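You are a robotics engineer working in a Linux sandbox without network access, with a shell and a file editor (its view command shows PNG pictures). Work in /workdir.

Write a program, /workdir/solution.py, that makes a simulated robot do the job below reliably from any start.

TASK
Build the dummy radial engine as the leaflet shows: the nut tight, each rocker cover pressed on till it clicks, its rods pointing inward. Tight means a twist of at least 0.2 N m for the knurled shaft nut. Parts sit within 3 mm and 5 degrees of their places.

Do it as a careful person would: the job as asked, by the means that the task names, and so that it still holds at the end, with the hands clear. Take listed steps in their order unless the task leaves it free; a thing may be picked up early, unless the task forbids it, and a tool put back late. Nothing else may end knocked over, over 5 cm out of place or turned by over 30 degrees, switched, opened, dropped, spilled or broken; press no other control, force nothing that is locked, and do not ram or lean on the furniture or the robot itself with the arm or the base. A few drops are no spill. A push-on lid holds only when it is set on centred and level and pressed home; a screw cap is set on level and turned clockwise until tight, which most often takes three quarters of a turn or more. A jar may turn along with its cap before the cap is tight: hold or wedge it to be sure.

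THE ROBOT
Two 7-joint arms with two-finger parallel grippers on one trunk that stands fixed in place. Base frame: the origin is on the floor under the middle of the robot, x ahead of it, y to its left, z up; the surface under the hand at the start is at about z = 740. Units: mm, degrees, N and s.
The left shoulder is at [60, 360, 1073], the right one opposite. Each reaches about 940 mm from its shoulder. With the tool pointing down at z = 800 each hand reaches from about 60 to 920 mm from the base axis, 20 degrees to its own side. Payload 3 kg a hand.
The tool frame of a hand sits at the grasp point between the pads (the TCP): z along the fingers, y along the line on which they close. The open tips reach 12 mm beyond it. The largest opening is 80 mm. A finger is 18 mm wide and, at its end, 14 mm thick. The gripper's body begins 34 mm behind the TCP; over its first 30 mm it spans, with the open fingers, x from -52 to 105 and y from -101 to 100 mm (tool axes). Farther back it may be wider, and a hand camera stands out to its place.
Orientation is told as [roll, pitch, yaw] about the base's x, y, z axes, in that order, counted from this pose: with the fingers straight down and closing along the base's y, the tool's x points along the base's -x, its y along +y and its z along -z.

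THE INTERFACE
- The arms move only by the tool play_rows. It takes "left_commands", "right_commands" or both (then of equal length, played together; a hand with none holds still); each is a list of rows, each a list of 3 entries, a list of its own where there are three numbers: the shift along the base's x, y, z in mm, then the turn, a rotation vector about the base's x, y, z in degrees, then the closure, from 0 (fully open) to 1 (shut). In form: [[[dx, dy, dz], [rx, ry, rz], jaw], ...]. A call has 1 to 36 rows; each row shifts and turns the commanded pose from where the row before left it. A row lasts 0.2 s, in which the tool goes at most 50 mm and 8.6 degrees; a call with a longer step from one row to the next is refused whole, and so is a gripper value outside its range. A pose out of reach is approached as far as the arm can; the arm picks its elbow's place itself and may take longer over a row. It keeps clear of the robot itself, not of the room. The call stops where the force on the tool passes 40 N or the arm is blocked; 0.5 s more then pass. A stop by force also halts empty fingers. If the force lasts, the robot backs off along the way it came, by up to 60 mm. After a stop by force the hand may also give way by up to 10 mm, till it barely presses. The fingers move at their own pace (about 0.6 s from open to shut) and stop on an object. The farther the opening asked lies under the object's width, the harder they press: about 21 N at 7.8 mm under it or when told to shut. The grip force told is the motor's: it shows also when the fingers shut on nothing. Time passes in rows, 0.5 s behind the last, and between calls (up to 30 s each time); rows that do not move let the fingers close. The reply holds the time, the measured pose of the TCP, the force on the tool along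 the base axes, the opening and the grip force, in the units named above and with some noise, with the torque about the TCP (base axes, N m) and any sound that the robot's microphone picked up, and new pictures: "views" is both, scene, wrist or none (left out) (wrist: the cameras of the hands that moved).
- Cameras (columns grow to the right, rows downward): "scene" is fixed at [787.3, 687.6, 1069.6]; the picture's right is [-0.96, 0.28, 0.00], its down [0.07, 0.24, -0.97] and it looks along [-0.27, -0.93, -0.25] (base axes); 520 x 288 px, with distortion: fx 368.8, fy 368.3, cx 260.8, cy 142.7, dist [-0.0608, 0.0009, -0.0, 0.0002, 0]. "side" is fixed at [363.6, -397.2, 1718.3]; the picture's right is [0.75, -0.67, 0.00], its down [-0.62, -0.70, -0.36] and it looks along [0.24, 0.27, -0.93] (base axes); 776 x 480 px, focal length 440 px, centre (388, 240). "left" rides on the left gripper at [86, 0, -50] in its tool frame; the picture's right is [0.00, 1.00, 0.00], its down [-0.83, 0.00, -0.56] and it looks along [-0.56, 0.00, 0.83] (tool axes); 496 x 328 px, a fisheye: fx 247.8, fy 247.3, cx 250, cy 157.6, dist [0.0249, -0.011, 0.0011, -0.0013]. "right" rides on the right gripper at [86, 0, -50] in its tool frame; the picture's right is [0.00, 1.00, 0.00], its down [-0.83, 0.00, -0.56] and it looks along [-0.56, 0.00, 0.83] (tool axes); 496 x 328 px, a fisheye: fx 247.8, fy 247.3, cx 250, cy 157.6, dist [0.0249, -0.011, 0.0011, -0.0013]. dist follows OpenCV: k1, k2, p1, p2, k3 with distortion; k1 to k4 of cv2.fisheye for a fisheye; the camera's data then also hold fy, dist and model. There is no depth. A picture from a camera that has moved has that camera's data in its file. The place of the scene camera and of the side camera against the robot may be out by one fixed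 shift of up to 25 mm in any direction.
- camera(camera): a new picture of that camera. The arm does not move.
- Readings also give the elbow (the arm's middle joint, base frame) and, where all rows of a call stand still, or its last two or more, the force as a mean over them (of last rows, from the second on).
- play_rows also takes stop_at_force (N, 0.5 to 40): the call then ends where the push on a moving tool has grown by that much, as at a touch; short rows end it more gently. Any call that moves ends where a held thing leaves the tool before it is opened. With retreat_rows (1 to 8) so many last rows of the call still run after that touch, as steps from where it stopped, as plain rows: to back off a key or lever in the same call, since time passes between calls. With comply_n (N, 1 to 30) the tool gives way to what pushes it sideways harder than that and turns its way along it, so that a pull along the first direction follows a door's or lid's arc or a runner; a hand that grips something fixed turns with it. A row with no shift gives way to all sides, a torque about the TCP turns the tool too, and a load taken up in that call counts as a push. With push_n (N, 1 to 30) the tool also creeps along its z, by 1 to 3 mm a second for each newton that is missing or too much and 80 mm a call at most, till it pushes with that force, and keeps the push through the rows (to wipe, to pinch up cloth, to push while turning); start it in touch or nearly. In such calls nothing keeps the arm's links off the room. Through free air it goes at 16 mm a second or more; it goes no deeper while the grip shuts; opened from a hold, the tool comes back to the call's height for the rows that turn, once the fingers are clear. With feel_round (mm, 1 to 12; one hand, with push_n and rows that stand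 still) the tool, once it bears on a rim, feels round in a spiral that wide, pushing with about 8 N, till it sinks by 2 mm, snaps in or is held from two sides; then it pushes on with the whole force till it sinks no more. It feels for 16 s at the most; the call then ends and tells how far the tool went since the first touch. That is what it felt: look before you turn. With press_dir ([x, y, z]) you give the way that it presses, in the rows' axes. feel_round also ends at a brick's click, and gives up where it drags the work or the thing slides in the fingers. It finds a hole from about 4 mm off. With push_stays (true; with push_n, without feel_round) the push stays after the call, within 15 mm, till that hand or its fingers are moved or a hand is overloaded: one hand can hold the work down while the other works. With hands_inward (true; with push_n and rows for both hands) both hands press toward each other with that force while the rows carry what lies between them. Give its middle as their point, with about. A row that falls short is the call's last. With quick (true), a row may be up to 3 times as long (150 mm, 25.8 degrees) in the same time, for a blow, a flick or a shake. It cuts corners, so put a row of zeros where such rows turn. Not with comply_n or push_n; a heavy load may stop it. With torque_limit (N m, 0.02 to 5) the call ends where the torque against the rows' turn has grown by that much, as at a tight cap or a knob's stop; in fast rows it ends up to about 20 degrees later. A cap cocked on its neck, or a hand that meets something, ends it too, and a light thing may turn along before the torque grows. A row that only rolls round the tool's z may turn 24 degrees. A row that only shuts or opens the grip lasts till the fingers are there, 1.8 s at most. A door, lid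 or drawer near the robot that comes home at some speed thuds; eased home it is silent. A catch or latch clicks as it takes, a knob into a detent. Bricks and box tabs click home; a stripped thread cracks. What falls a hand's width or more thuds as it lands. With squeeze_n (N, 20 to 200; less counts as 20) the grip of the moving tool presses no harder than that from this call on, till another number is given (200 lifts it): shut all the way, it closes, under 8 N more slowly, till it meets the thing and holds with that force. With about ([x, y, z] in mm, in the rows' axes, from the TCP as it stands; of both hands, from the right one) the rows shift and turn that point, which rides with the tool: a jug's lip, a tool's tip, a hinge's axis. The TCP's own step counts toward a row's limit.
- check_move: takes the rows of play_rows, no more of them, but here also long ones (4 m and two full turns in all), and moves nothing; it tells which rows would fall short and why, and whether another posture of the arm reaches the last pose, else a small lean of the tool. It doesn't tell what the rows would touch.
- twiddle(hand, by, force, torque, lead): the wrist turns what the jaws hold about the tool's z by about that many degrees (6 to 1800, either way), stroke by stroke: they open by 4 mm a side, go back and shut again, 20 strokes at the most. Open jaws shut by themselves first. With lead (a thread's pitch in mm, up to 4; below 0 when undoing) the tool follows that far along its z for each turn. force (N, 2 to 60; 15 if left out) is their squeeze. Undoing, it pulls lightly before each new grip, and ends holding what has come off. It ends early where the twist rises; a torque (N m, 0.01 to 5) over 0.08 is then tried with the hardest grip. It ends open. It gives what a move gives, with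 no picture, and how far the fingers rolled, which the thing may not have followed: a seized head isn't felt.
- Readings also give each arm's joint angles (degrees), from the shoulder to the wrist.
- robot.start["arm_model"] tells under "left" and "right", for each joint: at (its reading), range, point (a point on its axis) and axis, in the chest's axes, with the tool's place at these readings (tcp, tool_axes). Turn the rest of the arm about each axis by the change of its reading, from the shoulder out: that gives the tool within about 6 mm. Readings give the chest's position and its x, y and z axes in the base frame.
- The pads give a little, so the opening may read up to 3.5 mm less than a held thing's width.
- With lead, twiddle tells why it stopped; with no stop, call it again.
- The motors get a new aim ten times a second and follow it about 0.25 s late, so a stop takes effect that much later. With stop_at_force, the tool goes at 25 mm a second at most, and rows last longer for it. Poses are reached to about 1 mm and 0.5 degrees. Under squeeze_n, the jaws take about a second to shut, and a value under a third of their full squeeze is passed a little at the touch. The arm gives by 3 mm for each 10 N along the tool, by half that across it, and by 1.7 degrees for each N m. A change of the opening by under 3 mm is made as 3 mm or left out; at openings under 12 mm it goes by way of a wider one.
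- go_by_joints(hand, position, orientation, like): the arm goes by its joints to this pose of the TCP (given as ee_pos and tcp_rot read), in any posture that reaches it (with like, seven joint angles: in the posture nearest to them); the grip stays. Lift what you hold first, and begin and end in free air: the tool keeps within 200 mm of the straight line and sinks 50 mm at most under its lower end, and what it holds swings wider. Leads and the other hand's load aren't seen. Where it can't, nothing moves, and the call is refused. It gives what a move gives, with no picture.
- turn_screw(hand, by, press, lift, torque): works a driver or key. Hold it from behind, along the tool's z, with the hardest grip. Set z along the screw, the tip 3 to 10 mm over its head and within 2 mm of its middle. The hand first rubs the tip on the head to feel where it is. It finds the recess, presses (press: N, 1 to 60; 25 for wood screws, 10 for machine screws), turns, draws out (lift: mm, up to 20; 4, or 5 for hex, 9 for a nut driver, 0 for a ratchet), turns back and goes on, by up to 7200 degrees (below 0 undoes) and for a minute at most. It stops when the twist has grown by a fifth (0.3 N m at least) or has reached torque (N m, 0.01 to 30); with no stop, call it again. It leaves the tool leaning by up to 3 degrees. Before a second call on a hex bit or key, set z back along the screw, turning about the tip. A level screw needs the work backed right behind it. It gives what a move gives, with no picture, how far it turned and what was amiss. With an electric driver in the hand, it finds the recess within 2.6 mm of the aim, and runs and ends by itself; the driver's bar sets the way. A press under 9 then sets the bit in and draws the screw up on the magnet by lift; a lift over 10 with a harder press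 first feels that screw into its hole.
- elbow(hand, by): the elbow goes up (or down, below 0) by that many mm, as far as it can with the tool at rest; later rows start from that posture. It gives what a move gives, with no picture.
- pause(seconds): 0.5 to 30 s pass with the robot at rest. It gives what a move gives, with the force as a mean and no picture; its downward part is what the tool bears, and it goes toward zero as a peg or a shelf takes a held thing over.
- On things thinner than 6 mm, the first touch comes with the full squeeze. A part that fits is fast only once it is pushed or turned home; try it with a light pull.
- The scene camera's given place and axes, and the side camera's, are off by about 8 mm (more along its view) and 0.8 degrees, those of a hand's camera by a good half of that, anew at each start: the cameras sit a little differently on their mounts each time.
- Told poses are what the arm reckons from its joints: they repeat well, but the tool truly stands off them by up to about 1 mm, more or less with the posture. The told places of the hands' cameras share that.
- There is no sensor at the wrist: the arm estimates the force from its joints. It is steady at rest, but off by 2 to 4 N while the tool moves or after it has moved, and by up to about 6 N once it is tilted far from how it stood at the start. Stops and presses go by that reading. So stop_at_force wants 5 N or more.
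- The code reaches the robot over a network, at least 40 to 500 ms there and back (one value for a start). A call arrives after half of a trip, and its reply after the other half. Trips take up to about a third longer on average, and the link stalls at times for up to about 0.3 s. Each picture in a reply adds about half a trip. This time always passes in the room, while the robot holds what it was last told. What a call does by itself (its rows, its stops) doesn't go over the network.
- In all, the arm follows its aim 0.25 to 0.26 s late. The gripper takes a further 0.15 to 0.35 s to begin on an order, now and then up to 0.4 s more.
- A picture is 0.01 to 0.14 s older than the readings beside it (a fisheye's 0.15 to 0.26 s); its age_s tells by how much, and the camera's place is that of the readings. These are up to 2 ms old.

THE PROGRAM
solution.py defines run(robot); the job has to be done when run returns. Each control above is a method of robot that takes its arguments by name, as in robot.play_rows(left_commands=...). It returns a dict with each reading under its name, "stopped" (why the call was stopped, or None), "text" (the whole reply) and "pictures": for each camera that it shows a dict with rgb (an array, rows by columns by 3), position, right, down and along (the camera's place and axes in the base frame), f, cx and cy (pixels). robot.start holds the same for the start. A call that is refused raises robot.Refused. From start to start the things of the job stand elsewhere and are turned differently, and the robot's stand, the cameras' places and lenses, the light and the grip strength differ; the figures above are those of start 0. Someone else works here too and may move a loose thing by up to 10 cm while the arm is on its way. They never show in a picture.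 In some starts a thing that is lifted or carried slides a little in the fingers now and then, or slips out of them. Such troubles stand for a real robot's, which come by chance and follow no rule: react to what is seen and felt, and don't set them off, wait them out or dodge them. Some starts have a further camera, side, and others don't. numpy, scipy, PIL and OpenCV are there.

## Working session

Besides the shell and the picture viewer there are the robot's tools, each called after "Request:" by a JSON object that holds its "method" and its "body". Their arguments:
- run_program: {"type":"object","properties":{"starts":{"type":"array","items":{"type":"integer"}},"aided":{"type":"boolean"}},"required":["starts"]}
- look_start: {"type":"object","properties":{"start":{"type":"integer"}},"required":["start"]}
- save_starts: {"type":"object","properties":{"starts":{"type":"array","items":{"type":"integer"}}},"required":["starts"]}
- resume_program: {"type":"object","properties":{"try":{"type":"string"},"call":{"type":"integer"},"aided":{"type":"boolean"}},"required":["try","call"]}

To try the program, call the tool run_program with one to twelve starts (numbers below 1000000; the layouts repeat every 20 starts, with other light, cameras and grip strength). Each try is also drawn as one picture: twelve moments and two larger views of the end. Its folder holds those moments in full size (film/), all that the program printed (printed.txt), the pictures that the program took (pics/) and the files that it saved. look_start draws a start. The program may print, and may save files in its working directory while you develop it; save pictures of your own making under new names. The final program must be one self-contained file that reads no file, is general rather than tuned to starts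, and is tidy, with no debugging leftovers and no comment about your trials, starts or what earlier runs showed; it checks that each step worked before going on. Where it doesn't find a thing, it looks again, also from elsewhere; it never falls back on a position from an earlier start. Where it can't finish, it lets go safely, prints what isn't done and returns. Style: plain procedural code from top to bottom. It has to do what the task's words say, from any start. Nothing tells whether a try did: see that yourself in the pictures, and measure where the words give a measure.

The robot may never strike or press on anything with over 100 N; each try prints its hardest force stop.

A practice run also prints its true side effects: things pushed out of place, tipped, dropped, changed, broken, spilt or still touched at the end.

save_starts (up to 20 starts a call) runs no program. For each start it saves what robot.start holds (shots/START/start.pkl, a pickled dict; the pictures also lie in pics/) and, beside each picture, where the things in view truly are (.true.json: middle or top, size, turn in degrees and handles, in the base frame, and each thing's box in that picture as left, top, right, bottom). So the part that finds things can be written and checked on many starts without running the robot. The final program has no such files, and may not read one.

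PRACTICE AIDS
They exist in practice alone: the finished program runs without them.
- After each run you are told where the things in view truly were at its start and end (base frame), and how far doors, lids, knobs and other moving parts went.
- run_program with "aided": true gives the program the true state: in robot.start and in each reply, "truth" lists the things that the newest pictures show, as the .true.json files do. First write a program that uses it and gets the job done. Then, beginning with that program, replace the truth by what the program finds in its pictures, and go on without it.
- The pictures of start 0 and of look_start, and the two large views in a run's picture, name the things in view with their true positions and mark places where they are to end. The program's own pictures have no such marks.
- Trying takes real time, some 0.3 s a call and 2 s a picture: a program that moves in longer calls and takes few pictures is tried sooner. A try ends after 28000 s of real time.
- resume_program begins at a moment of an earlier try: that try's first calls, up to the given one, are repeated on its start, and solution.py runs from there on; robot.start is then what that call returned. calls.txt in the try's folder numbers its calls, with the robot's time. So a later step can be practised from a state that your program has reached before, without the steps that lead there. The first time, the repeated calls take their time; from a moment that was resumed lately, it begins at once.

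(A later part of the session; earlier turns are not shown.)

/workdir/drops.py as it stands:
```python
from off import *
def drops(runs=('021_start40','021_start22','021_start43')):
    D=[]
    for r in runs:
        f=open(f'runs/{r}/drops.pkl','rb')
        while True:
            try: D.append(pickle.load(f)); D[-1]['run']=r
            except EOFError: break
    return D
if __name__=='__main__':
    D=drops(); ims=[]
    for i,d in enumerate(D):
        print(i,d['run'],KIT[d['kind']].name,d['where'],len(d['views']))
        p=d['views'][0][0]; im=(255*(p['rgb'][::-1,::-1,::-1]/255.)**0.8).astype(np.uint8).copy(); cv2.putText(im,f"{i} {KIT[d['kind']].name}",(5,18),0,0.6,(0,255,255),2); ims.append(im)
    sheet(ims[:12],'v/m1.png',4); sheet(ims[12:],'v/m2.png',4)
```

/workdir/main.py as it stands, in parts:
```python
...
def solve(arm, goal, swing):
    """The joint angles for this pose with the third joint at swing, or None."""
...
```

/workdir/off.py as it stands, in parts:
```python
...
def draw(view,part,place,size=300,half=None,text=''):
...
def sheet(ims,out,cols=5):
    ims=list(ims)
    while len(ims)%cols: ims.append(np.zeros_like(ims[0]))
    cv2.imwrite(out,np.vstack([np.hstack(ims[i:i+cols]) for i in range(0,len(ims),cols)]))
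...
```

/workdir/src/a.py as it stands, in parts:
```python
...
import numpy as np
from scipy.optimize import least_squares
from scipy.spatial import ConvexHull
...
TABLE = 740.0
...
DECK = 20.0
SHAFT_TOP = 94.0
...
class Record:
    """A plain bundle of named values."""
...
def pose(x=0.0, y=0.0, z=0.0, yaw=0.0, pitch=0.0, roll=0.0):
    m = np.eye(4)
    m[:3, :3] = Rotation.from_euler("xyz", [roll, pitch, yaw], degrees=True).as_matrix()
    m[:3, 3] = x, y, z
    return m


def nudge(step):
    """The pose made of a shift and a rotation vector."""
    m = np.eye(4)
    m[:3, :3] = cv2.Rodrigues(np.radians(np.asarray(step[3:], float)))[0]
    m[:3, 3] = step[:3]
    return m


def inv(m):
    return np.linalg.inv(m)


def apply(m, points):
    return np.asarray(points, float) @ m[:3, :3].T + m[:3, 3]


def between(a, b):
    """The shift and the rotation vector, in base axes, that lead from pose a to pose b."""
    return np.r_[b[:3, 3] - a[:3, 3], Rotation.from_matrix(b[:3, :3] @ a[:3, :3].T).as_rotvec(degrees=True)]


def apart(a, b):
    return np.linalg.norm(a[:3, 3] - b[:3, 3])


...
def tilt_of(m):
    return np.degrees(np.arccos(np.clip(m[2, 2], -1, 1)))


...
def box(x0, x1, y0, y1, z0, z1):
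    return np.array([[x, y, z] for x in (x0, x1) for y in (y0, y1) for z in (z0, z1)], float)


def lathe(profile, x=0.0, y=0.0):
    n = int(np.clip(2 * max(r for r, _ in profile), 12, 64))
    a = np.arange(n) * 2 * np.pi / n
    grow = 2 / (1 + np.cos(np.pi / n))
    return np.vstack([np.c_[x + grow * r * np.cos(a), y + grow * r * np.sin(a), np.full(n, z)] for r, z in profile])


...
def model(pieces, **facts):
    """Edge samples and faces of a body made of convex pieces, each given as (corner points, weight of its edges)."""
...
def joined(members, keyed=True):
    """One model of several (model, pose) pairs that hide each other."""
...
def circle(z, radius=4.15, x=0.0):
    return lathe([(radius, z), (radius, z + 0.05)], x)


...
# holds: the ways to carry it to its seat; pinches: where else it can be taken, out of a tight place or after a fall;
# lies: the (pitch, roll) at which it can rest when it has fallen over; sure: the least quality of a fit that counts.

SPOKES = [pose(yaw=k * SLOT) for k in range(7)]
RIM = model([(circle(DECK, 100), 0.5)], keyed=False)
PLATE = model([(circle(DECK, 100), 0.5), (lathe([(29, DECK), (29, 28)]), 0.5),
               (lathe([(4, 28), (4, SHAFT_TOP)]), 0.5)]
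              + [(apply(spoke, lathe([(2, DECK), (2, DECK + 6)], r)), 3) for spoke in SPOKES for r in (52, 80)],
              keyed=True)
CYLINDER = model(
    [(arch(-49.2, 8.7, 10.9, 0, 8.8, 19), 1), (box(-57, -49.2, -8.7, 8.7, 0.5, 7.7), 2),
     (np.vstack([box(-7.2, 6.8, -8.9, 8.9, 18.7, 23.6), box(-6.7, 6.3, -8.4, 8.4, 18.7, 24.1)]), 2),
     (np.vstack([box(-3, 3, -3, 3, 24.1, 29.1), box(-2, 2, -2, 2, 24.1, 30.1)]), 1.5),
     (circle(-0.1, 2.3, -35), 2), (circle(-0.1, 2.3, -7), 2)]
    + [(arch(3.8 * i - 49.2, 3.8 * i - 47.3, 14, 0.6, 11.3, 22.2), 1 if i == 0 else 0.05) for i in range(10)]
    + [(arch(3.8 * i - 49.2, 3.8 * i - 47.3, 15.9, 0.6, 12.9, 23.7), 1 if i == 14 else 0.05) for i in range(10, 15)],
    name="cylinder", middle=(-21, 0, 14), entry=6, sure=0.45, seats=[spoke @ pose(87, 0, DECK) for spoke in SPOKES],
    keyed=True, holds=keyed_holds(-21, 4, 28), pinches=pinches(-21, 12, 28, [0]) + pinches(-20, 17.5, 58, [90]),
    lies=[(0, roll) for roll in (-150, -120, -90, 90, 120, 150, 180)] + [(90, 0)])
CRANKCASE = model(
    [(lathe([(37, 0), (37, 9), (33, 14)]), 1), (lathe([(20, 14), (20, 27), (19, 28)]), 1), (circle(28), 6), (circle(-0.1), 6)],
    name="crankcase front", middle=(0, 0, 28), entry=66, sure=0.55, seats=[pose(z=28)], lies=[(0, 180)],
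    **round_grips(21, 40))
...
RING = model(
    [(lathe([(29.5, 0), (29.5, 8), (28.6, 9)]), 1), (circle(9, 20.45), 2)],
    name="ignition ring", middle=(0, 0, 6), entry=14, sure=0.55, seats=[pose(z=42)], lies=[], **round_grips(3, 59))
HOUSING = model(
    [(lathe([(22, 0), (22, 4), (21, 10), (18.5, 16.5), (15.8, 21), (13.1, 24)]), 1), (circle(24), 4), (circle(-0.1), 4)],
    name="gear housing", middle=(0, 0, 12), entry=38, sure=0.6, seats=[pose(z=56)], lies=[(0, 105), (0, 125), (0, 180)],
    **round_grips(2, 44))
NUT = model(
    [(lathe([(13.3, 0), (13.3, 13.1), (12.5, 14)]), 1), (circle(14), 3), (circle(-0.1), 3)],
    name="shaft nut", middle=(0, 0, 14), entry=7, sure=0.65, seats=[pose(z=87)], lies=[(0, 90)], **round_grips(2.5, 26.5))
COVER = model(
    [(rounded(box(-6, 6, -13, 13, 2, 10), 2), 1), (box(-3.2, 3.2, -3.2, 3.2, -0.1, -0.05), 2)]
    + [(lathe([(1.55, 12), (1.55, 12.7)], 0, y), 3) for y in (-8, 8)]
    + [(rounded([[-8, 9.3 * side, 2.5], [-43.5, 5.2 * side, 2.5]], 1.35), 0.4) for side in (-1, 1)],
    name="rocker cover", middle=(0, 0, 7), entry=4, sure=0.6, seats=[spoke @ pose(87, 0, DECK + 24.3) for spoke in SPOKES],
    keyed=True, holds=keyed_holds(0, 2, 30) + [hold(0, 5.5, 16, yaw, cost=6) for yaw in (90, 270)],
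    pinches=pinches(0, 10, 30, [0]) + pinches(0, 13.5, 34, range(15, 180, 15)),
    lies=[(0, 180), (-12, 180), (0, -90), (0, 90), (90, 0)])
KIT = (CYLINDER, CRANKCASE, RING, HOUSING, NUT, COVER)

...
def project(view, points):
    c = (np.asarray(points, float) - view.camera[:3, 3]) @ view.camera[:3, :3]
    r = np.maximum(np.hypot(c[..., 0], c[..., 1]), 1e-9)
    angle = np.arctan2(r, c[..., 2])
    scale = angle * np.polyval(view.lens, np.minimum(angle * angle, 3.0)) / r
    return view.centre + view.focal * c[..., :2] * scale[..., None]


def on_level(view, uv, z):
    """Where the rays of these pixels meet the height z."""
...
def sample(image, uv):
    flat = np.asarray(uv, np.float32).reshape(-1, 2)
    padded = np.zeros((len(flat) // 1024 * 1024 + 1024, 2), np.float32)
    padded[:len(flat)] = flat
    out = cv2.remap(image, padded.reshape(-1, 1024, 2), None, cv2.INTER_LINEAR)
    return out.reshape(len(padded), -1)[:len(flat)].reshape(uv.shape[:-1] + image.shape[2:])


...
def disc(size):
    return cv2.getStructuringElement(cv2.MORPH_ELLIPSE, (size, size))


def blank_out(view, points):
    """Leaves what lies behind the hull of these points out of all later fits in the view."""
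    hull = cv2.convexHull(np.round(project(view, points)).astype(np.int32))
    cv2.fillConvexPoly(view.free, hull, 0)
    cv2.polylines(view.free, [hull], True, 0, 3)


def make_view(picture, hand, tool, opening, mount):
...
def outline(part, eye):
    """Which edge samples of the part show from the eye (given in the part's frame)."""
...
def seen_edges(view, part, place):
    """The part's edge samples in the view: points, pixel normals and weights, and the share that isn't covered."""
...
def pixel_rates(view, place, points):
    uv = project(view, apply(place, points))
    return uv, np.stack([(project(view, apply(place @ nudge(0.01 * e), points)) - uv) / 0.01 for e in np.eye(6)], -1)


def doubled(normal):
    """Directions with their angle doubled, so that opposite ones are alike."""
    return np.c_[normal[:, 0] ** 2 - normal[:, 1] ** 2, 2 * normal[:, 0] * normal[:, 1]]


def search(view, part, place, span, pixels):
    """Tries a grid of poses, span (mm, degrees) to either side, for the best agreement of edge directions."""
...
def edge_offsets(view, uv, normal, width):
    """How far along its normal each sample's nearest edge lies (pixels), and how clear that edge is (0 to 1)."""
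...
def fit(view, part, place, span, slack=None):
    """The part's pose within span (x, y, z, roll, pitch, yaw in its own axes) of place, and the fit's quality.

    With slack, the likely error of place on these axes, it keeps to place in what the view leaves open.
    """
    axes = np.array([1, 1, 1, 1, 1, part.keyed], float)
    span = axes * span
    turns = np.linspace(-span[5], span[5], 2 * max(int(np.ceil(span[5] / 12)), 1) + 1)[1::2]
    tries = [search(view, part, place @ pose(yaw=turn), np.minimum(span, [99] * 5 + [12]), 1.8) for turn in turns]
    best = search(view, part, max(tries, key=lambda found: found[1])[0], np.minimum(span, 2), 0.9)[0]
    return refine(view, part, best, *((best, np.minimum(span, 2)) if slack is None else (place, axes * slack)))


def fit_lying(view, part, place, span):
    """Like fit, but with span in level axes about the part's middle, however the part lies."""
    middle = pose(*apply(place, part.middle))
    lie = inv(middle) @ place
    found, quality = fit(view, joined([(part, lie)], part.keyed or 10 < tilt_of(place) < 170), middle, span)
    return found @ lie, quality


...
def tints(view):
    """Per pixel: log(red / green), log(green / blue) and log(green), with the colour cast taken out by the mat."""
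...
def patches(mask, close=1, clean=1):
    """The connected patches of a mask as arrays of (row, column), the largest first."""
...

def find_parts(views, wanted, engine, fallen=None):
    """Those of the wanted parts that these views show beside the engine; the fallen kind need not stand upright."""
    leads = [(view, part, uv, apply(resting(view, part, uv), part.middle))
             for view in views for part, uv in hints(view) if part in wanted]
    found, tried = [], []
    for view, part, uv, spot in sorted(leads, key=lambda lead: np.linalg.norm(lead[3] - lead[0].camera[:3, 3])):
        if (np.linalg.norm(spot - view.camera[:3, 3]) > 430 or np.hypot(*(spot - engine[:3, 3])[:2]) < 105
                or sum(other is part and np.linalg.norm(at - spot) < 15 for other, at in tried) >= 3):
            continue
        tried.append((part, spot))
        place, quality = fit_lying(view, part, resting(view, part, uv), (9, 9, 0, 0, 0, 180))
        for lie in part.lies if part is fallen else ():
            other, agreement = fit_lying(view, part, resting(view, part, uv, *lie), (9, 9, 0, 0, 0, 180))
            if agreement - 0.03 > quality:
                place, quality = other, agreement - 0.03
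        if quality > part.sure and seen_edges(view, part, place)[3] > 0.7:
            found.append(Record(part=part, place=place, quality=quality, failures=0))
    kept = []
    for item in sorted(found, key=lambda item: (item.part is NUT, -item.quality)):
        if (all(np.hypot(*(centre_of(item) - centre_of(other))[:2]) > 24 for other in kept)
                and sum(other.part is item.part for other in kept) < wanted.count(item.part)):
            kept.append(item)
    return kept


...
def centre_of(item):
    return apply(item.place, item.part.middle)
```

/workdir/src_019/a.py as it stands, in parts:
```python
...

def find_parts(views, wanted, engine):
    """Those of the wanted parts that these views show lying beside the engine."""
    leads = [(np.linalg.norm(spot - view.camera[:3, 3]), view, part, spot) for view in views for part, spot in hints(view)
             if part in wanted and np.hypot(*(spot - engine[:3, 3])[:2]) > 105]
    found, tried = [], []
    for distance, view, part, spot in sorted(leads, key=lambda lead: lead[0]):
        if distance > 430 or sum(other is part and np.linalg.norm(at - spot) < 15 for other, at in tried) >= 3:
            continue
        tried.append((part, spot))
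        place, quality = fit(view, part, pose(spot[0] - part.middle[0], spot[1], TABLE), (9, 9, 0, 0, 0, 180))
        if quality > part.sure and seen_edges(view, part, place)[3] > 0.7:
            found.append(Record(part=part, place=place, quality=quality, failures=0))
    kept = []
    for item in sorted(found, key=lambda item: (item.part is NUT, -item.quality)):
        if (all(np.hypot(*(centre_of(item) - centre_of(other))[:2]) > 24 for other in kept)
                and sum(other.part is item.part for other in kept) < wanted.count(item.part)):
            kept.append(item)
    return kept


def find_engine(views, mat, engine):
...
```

View /workdir/v/m1.png

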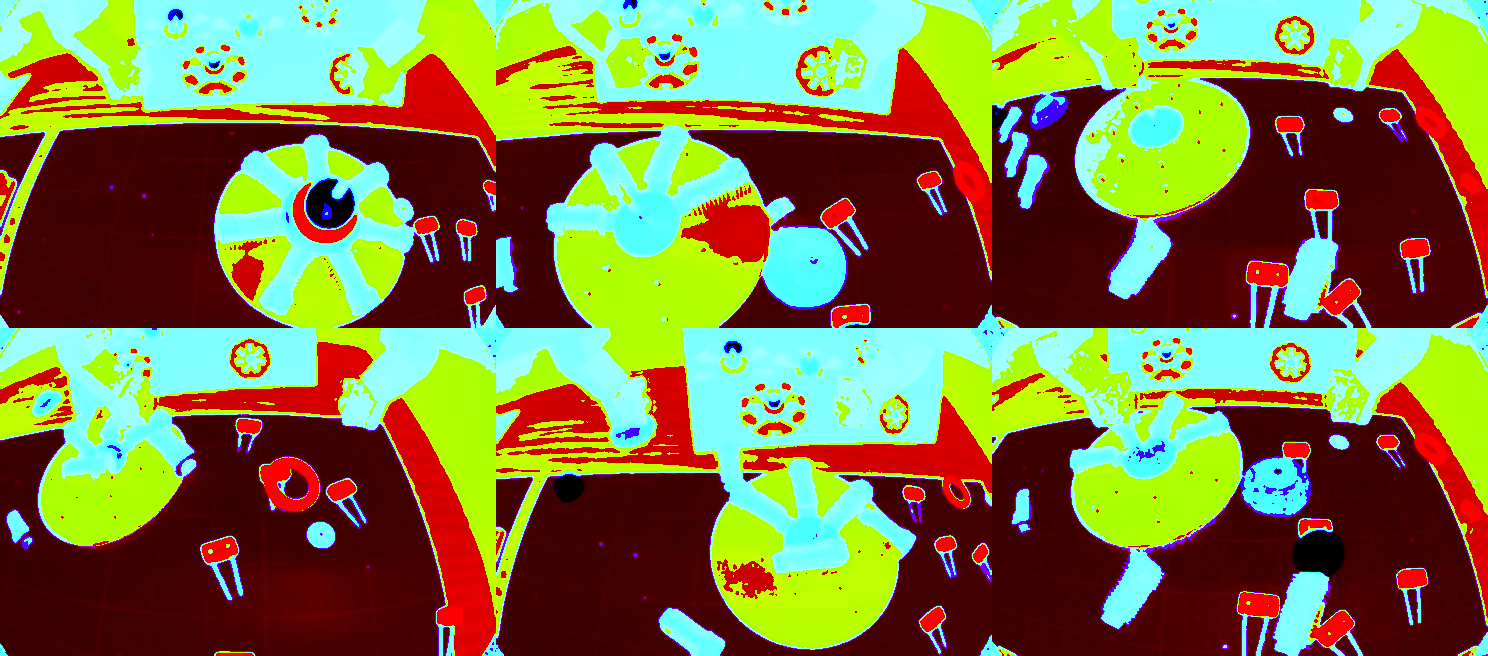

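```bash
cd /workdir; export OMP_NUM_THREADS=1 OPENBLAS_NUM_THREADS=1; cp -r src src_021
cat > ed.py <<'E'
def sub(f,a,b):
    s=open('/workdir/'+f).read(); assert s.count(a)==1,(f,a,s.count(a)); open('/workdir/'+f,'w').write(s.replace(a,b))
def func(f,name,new):
    """replace the top-level def name (up to the next top-level statement) by new"""
    import re
    s=open('/workdir/'+f).read(); m=re.search(r'^def '+name+r'\(.*?(?=\n\n\n|\n*\Z)',s,re.S|re.M); assert m,name
    if new: s=s[:m.start()]+new.strip('\n')+s[m.end():]
    else: s=s[:m.start()]+s[m.end():].lstrip('\n')
    open('/workdir/'+f,'w').write(s.rstrip('\n')+'\n')
E
python3 - <<'E'
from ed import *
A='src/a.py'
sub(A,'''PLATE = model([(circle(DECK, 100), 0.5), (lathe([(29, DECK), (29, 28)]), 0.5),
               (lathe([(4, 28), (4, SHAFT_TOP)]), 0.5)]
              + [(apply(spoke, lathe([(2, DECK), (2, DECK + 6)], r)), 3) for spoke in SPOKES for r in (52, 80)],
              keyed=True)
''','''HUB = model([(lathe([(29, DECK), (29, 28)]), 0.5), (lathe([(4, 28), (4, SHAFT_TOP)]), 0.5)]
            + [(apply(spoke, lathe([(2, DECK), (2, DECK + 6)], r)), 3) for spoke in SPOKES for r in (52, 80)], colour="grey")
PLATE = joined([(RIM, np.eye(4)), (HUB, np.eye(4))])
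''')
sub(A,'name="cylinder", ','name="cylinder", colour="grey", ')
sub(A,'name="crankcase front", ','name="crankcase front", colour="grey", ')
sub(A,'name="ignition ring", ','name="ignition ring", colour="yellow", ')
sub(A,'name="gear housing", ','name="gear housing", colour="blue", ')
sub(A,'name="shaft nut", ','name="shaft nut", colour="grey", ')
sub(A,'name="rocker cover", ','name="rocker cover", colour="red", ')
sub(A,''', pinches=pinches(-21, 12, 28, [0]) + pinches(-20, 17.5, 58, [90]),
    lies=[(0, roll) for roll in (-150, -120, -90, 90, 120, 150, 180)] + [(90, 0)])''',''',
    pinches=pinches(-21, 12, 28, [0]) + pinches(-20, 17.5, 58, [90]))''')
sub(A," lies=[(0, 180)],","")
sub(A," lies=[],","")
sub(A," lies=[(0, 105), (0, 125), (0, 180)],","")
sub(A," lies=[(0, 90)],","")
sub(A,""",
    lies=[(0, 180), (-12, 180), (0, -90), (0, 90), (90, 0)])""",")")
sub(A,"# lies: the (pitch, roll) at which it can rest when it has fallen over; sure:","# sure:")
func(A,'refine','''
def match_edges(view, edges, place, width):
    """For each edge sample: its rates along its normal, its offset, its edge's strength, its weight, and if it agrees."""
    points, normal, weight, _ = edges
    uv, rates = pixel_rates(view, place, points)
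    offset, strength = edge_offsets(view, uv, normal, width)
    grain = sample(view.grain, uv)
    parallel = (grain * doubled(normal)).sum(1) > 0.5 * np.linalg.norm(grain, axis=1)
    return np.einsum("nk,nkj->nj", normal, rates), offset, strength, weight, parallel & (np.abs(offset) < 0.9)


def refine(views, part, place, expected, slack):
    """Pulls the part's edges onto the pictures'; slack is the likely error of the expected pose on its six axes.

    Returns the pose and the share of the edges that agree with the pictures.
    """
    seen = [(view, edges) for view in views for edges in [seen_edges(view, part, place)] if edges[3] >= 0.15]
    if not seen:
        return place, 0.0
    moved = between(np.eye(4), inv(expected) @ place) / np.where(slack > 0, slack, np.inf)
    for width in (2.5, 2.0, 1.5, 1.5, 1.5):
        matches = [match_edges(view, edges, place, width) for view, edges in seen]
        rates, offset, strength, weight, agrees = map(np.concatenate, zip(*matches))
        rates, trust = rates * slack, weight * strength / (1 + (offset / (0.4 * width)) ** 2)
        step = np.linalg.solve(np.eye(6) + rates.T @ (rates * trust[:, None]), rates.T @ (offset * trust) - moved)
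        place, moved = place @ nudge(step * slack), moved + step
    return place, weight @ (np.minimum(2 * strength, 1) * agrees) / weight.sum()
''')
sub(A,"return refine(view, part, best,","return refine([view], part, best,")
func(A,'hints','''
def colours(view):
    """Masks of the pixels that have the parts' colours, and of those in a small dark hole."""
    warm, yellow, light = cv2.split(tints(view))
    hole = cv2.erode(light, cv2.circle(np.zeros((13, 13), np.uint8), (6, 6), 6, 1)) - light > 0.2
    return {"red": (warm > 0.6) & (yellow < 0.6), "yellow": (yellow > 0.72) & (warm < 0.55), "blue": yellow < -0.1,
            "grey": (warm > -0.2) & (warm + yellow < 0.33), "hole": hole,
            "blue hole": hole & (cv2.erode(yellow, disc(13)) < 0), "grey hole": hole & (cv2.erode(yellow, disc(13)) < 0.12)}


def hints(view):
    """(part, pose) pairs where a patch of the picture has that part's colour or bore and about its size."""
    masks = colours(view)
    cues = ((COVER, "red", 3, 3, 250, 1300), (RING, "yellow", 3, 1, 500, 2800), (HOUSING, "blue", 3, 5, 600, 3000),
            (HOUSING, "blue hole", 1, 1, 3, 100), (CYLINDER, "grey", 3, 9, 700, 4000),
            (CRANKCASE, "grey hole", 1, 1, 3, 100), (NUT, "hole", 1, 1, 3, 100))
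    for part, cue, close, clean, least, most in cues:
        for patch in patches(masks[cue] & (view.free > 0), close, clean):
            spot, right, down = on_level(view, patch.mean(0)[::-1] + [(0, 0), (1, 0), (0, 1)], TABLE + part.middle[2])
            if least < len(patch) * np.linalg.norm(np.cross(right - spot, down - spot)) < most:
                yield part, pose(*spot - part.middle)
''')
func(A,'resting','')
func(A,'find_parts','''
def find_parts(views, wanted, engine):
    """Those of the wanted parts that these views show standing upright beside the engine."""
    leads = [(view, part, place) for view in views for part, place in hints(view) if part in wanted]
    found, tried = [], []
    for view, part, place in sorted(leads, key=lambda lead: apart(lead[0].camera, lead[2])):
        if (apart(view.camera, place) > 440 or apart(place @ pose(*part.middle), engine) < 106
                or sum(other is part and apart(at, place) < 15 for other, at in tried) >= 3):
            continue
        tried.append((part, place))
        place, quality = fit_lying(view, part, place, (9, 9, 0, 0, 0, 180))
        if quality > part.sure and seen_edges(view, part, place)[3] > 0.7:
            found.append(Record(part=part, place=place, quality=quality, failures=0))
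    kept = []
    for item in sorted(found, key=lambda item: (item.part is NUT, -item.quality)):
        if (all(np.hypot(*(centre_of(item) - centre_of(other))[:2]) > 24 for other in kept)
                and sum(other.part is item.part for other in kept) < wanted.count(item.part)):
            kept.append(item)
    return kept
''')
open('src/a2.py','w').write('''# Finding a part that has fallen

def lattice(*axes):
    return np.stack(np.meshgrid(*axes, indexing="ij"), -1).reshape(-1, len(axes))


def evidence(view, part, known):
    """Per pixel: 1 where it has the part's colour, -1 where it hasn't, 0 where a known (part, pose) may have given it."""
    mask = cv2.morphologyEx(colours(view)[part.colour].astype(np.uint8), cv2.MORPH_OPEN, disc(5))
    open_view = Record(**{**vars(view), "free": view.free.copy()})
    for other, place in known:
        for piece in np.unique(other.owner) if other.colour in (part.colour, "any") else ():
            blank_out(open_view, apply(place, other.point[other.owner == piece]))
    return np.where(mask, open_view.free, -view.free).astype(np.float32)


def likely_spots(views, part, known, axes):
    """Yields the peaks, on a lattice with these axes, of how well the views agree that the part's colour lies there."""
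    points, votes, total = lattice(*axes), 0.0, 1e-5
    for view in views:
        uv, weight = project(view, points), 1 / ((points - view.camera[:3, 3]) ** 2).sum(1)
        votes, total = votes + weight * sample(evidence(view, part, known), uv), total + weight * sample(view.free, uv)
    solid = np.clip(votes / total - 0.1, 0, 1).reshape([len(axis) for axis in axes])
    size = np.ptp(part.core, axis=0).mean()
    score = gaussian_filter(solid, size / 3.5 / (axes[0][1] - axes[0][0]), mode="constant").ravel()
    while score.max() > 0.08:
        spot = points[score.argmax()]
        score[np.linalg.norm(points - spot, axis=1) < size] = 0
        yield spot


def rank(views, part, places, shifts):
    """The poses, each with the best of these shifts, in order of their agreement with the views' cues."""
    middle, outlines, scored = apply(places[0], part.core.mean(0)), {}, []
    moves = [(project(view, middle + shifts) - project(view, middle))[:, None].astype(np.float32) for view in views]
    for place in places:
        score = 0.0
        for view, move in zip(views, moves):
            eye = apply(inv(place), view.camera[:3, 3]) - part.middle
            key = tuple(np.round(4 * eye / np.linalg.norm(eye)))
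            if key not in outlines:
                keep = outline(part, eye + part.middle)
                keep = keep[np.searchsorted(np.cumsum(part.weight[keep]), np.arange(0.5, 64) / 64 * part.weight[keep].sum())]
                outlines[key] = np.vstack([part.point[keep], part.point[keep] + 0.1 * part.tangent[keep], part.core])
            uv = project(view, apply(place, outlines[key])).astype(np.float32)
            along = uv[64:128] - uv[:64]
            expected = -doubled(along / np.maximum(np.linalg.norm(along, axis=1, keepdims=True), 0.05)).ravel() / 64
            score += sample(view.haze, uv[:64] + move).reshape(len(shifts), -1) @ expected.astype(np.float32)
            score += BODY * sample(view.body, uv[128:] + move).mean(1)
        scored.append((score.max(), pose(*shifts[score.argmax()]) @ place))
    return [place for _, place in sorted(scored, key=lambda entry: -entry[0])]


BODY = 0.3


def find_fallen(views, part, known, spot):
    """The pose of a part that lies any way up near this spot, and the fit's quality."""
    centre = pose(*part.core.mean(0))
    for view in views:
        view.body, view.haze = evidence(view, part, known), cv2.GaussianBlur(view.grain, (0, 0), 1.8)
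    turns = [pose(*spot, yaw) @ pose(pitch=pitch) @ pose(yaw=spin - yaw) @ inv(centre)
             for pitch in range(0, 181, 15) for yaw in np.linspace(0, 360, int(24 * np.sin(np.radians(pitch))) + 2)[1:]
             for spin in range(0, 360, 15 if part.keyed else 360)]
    steps = np.arange(-3, 4)
    rough = rank(views, part, turns, lattice(3 * steps, 3 * steps, 3 * steps))[:40]
    for view in views:
        view.haze = view.grain
    leans = [centre @ nudge([0, 0, 0, *turn]) @ inv(centre) for turn in lattice((-6, 0, 6), (-6, 0, 6), (-6, 0, 6)[:3 * part.keyed] or [0])]
    slack = np.array([2, 2, 2, 4, 4, 4 * part.keyed])
    fits = []
    for place in rough:
        place = rank(views, part, [place @ lean for lean in leans], lattice(1.2 * steps, 1.2 * steps, 1.2 * steps))[0]
        place = refine(views, part, place, place, slack)[0]
        fits.append((place, np.mean([refine([view], part, place, place, slack / 4)[1] for view in views])))
    return fits
''')
sub(A,"from scipy.optimize","from scipy.ndimage import gaussian_filter\nfrom scipy.optimize")
sub(A,'name="cylinder", ','name="cylinder", core=np.vstack([box(-45, 5, -8, 8, 3, 16), box(-28, -12, -9, 9, 3, 16)]), ')
sub(A,'name="crankcase front", ','name="crankcase front", core=np.vstack([lathe([(33, 4)])[::6], lathe([(16, 22)])[::6]]), ')
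sub(A,'name="ignition ring", ','name="ignition ring", core=lathe([(25, 3), (25, 6)])[::7], ')
sub(A,'name="gear housing", ','name="gear housing", core=lathe([(18, 3), (11, 20)])[::5], ')
sub(A,'name="shaft nut", ','name="shaft nut", core=lathe([(10, 2), (10, 12)])[::3], ')
sub(A,'name="rocker cover", ','name="rocker cover", core=box(-5, 5, -12, 12, 3, 9), ')
E
cat > tf.py <<'E'
from drops import *
from multiprocessing import Pool
LEAF=lambda d: Record(colour='any',point=d['leaflet'][::7],owner=np.zeros(len(d['leaflet'][::7]),int))
def scene(run):
    cv2.setNumThreads(1)
    D=drops(); extra=[]; out=[]; ims=[]
    for i,d in enumerate(D):
        if d['run']!=run: continue
        t=time.time(); V=[make_view(*r) for r in d['views']]; part=KIT[d['kind']]
        known=[(HUB,d['plate']),(LEAF(d),np.eye(4))]+[(KIT[k],d['plate']@s) for k,s in d['mounted']]+[(KIT[k],p) for k,p in d['loose']]+extra
        c=d['centre']; ax=[np.arange(c[0]-180,c[0]+180,4.),np.arange(c[1]-220,c[1]+220,4.),np.arange(TABLE+2,TABLE+90,4.)]
        S=list(likely_spots(V,part,known,ax)); t1=time.time()
        if not S: print(i,'none'); continue
        W=sorted(V,key=lambda v:np.linalg.norm(v.camera[:3,3]-S[0])/(sample(v.free,project(v,S[0]+box(-20,20,-20,20,0,0))).mean()+.01))[:5]
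        F=find_fallen(W,part,known,S[0]); q=np.array([f[1] for f in F]); k=q.argmax(); p=F[k][0]
        other=[f[1] for f in F if (np.linalg.norm(between(p,f[0])[3:]) if part.keyed else np.degrees(np.arccos(min(1,p[:3,2]@f[0][:3,2]))))>25]
        print(i,part.name,'spots',len(S),S[0],'off',apply(p,part.core.mean(0))-S[0],'q %.2f rank %d other %.2f'%(q[k],np.flatnonzero(q>q[k]-.02)[0],max(other,default=0)),'tilt %.0f low %.1f'%(tilt_of(p),apply(p,part.point)[:,2].min()-TABLE),'t %.0f %.0f'%(t1-t,time.time()-t1),flush=True)
        if q[k]>.4: extra.append((part,p))
        out.append((i,p,q[k],[draw(v,part,p,190,text=f'{i} {q[k]:.2f}') for v in W[:2]]))
    return out
if __name__=='__main__':
    with Pool(2) as p: R=sum(p.map(scene,['021_start40','021_start22','021_start43'],1),[])
    sheet(sum([r[3] for r in R],[]),'v/m1.png',10); pickle.dump([r[:3] for r in R],open('fallen.pkl','wb'))
E
time python3 tf.py
```

```text
11 shaft nut spots 36 [800.07 100.84 786.  ] off [ -7.41  -7.5  -13.24] q 0.45 rank 0 other 0.39 tilt 137 low 18.8 t 0 3
12 rocker cover spots 8 [548.24 -73.93 770.  ] off [ 5.52 -2.97 -1.4 ] q 0.68 rank 15 other 0.63 tilt 156 low 12.8 t 0 14
0 cylinder spots 23 [784.35 -11.19 766.  ] off [ -2.02   1.92 -13.22] q 0.25 rank 9 other 0.24 tilt 130 low -16.4 t 0 20
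13 rocker cover spots 9 [ 508.24 -149.93  750.  ] off [-4.63 -0.19 -3.27] q 0.50 rank 0 other 0.49 tilt 70 low -36.8 t 0 15
1 cylinder spots 52 [ 629.9 -225.1  770. ] off [ 3.46  5.56 -1.47] q 0.46 rank 0 other 0.36 tilt 1 low 18.8 t 1 20
14 rocker cover spots 6 [516.24 -53.93 750.  ] off [ 0.37 -1.92  2.13] q 0.40 rank 1 other 0.40 tilt 66 low -19.2 t 0 15
2 cylinder spots 30 [536.35 -23.19 754.  ] off [ 3.07  5.31 -4.64] q 0.59 rank 2 other 0.41 tilt 1 low -0.4 t 0 20
15 rocker cover spots 11 [ 708.24 -125.93  762.  ] off [-8.35  0.63  3.73] q 0.87 rank 24 other 0.60 tilt 1 low 19.6 t 0 15
16 rocker cover spots 10 [772.24  58.07 746.  ] off [-0.27  1.45 -0.17] q 0.47 rank 5 other 0.46 tilt 170 low -2.5 t 0 15
3 cylinder spots 26 [784.35 -11.19 762.  ] off [ 9.5   3.68 13.67] q 0.24 rank 8 other 0.23 tilt 121 low 5.3 t 0 21
4 gear housing spots 6 [462.22 174.28 754.  ] off [ 1.14 -1.1  -2.68] q 0.94 rank 1 other 0.53 tilt 1 low 0.1 t 0 3
5 ignition ring spots 5 [ 595.24 -323.94  754.  ] off [  9.01 -12.98 -14.22] q 0.38 rank 22 other 0.37 tilt 45 low -23.5 t 0 4
6 shaft nut spots 92 [ 545.97 -368.07  754.  ] off [ 0.73  0.76 -7.09] q 0.89 rank 1 other 0.87 tilt 178 low -0.4 t 1 3
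7 crankcase front spots 16 [ 266.17 -322.7   802.  ] off [-14.97  11.24  -9.97] q 0.22 rank 1 other 0.20 tilt 37 low 20.9 t 0 4
17 cylinder spots 98 [ 479.6 -144.4  758. ] off [-8.35  5.73 -1.95] q 0.65 rank 0 other 0.37 tilt 131 low 0.0 t 1 22
8 rocker cover spots 6 [ 597.74 -348.18  750.  ] off [4.92 3.88 6.15] q 0.90 rank 6 other 0.52 tilt 43 low 2.1 t 0 15
18 cylinder spots 42 [ 472.56 -282.68  758.  ] off [-12.98   1.31   2.12] q 0.37 rank 0 other 0.30 tilt 131 low 3.5 t 1 20
9 rocker cover spots 8 [ 510.58 -203.91  750.  ] off [-2.96  0.43 -3.7 ] q 0.95 rank 6 other 0.58 tilt 2 low -0.2 t 0 14
19 cylinder spots 25 [536.03  31.29 754.  ] off [ 9.71  8.64 -5.13] q 0.61 rank 1 other 0.47 tilt 1 low -0.9 t 0 20
10 rocker cover spots 5 [ 691.64 -243.74  766.  ] off [ -1.34   0.02 -10.38] q 0.79 rank 0 other 0.54 tilt 90 low 0.6 t 0 15
20 crankcase front spots 7 [ 584.03 -260.71  762.  ] off [-0.03 -7.92 -9.7 ] q 0.61 rank 0 other 0.44 tilt 4 low -0.3 t 0 4
21 gear housing spots 7 [ 505.27 -299.75  758.  ] off [-2.32  0.16  0.66] q 0.92 rank 0 other 0.53 tilt 13 low 3.0 t 0 3
22 shaft nut spots 64 [ 463.6  -278.58  762.  ] off [ 9.91 -1.05 -0.89] q 0.44 rank 20 other 0.39 tilt 121 low 6.9 t 1 3
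23 ignition ring spots 1 [496.11 -31.81 822.  ] off [ 7.28 -3.36 -0.15] q 0.30 rank 1 other 0.17 tilt 153 low 65.2 t 0 3
24 rocker cover spots 12 [736.03 -92.71 750.  ] off [ 1.35 -1.63  0.21] q 0.48 rank 2 other 0.48 tilt 121 low -26.4 t 0 15
25 rocker cover spots 22 [ 488.03 -204.71  750.  ] off [ 0.97  0.81 -4.11] q 0.91 rank 13 other 0.68 tilt 1 low -0.3 t 0 15
real	3m7.711s
user	5m29.095s
sys	0m1.031s
```

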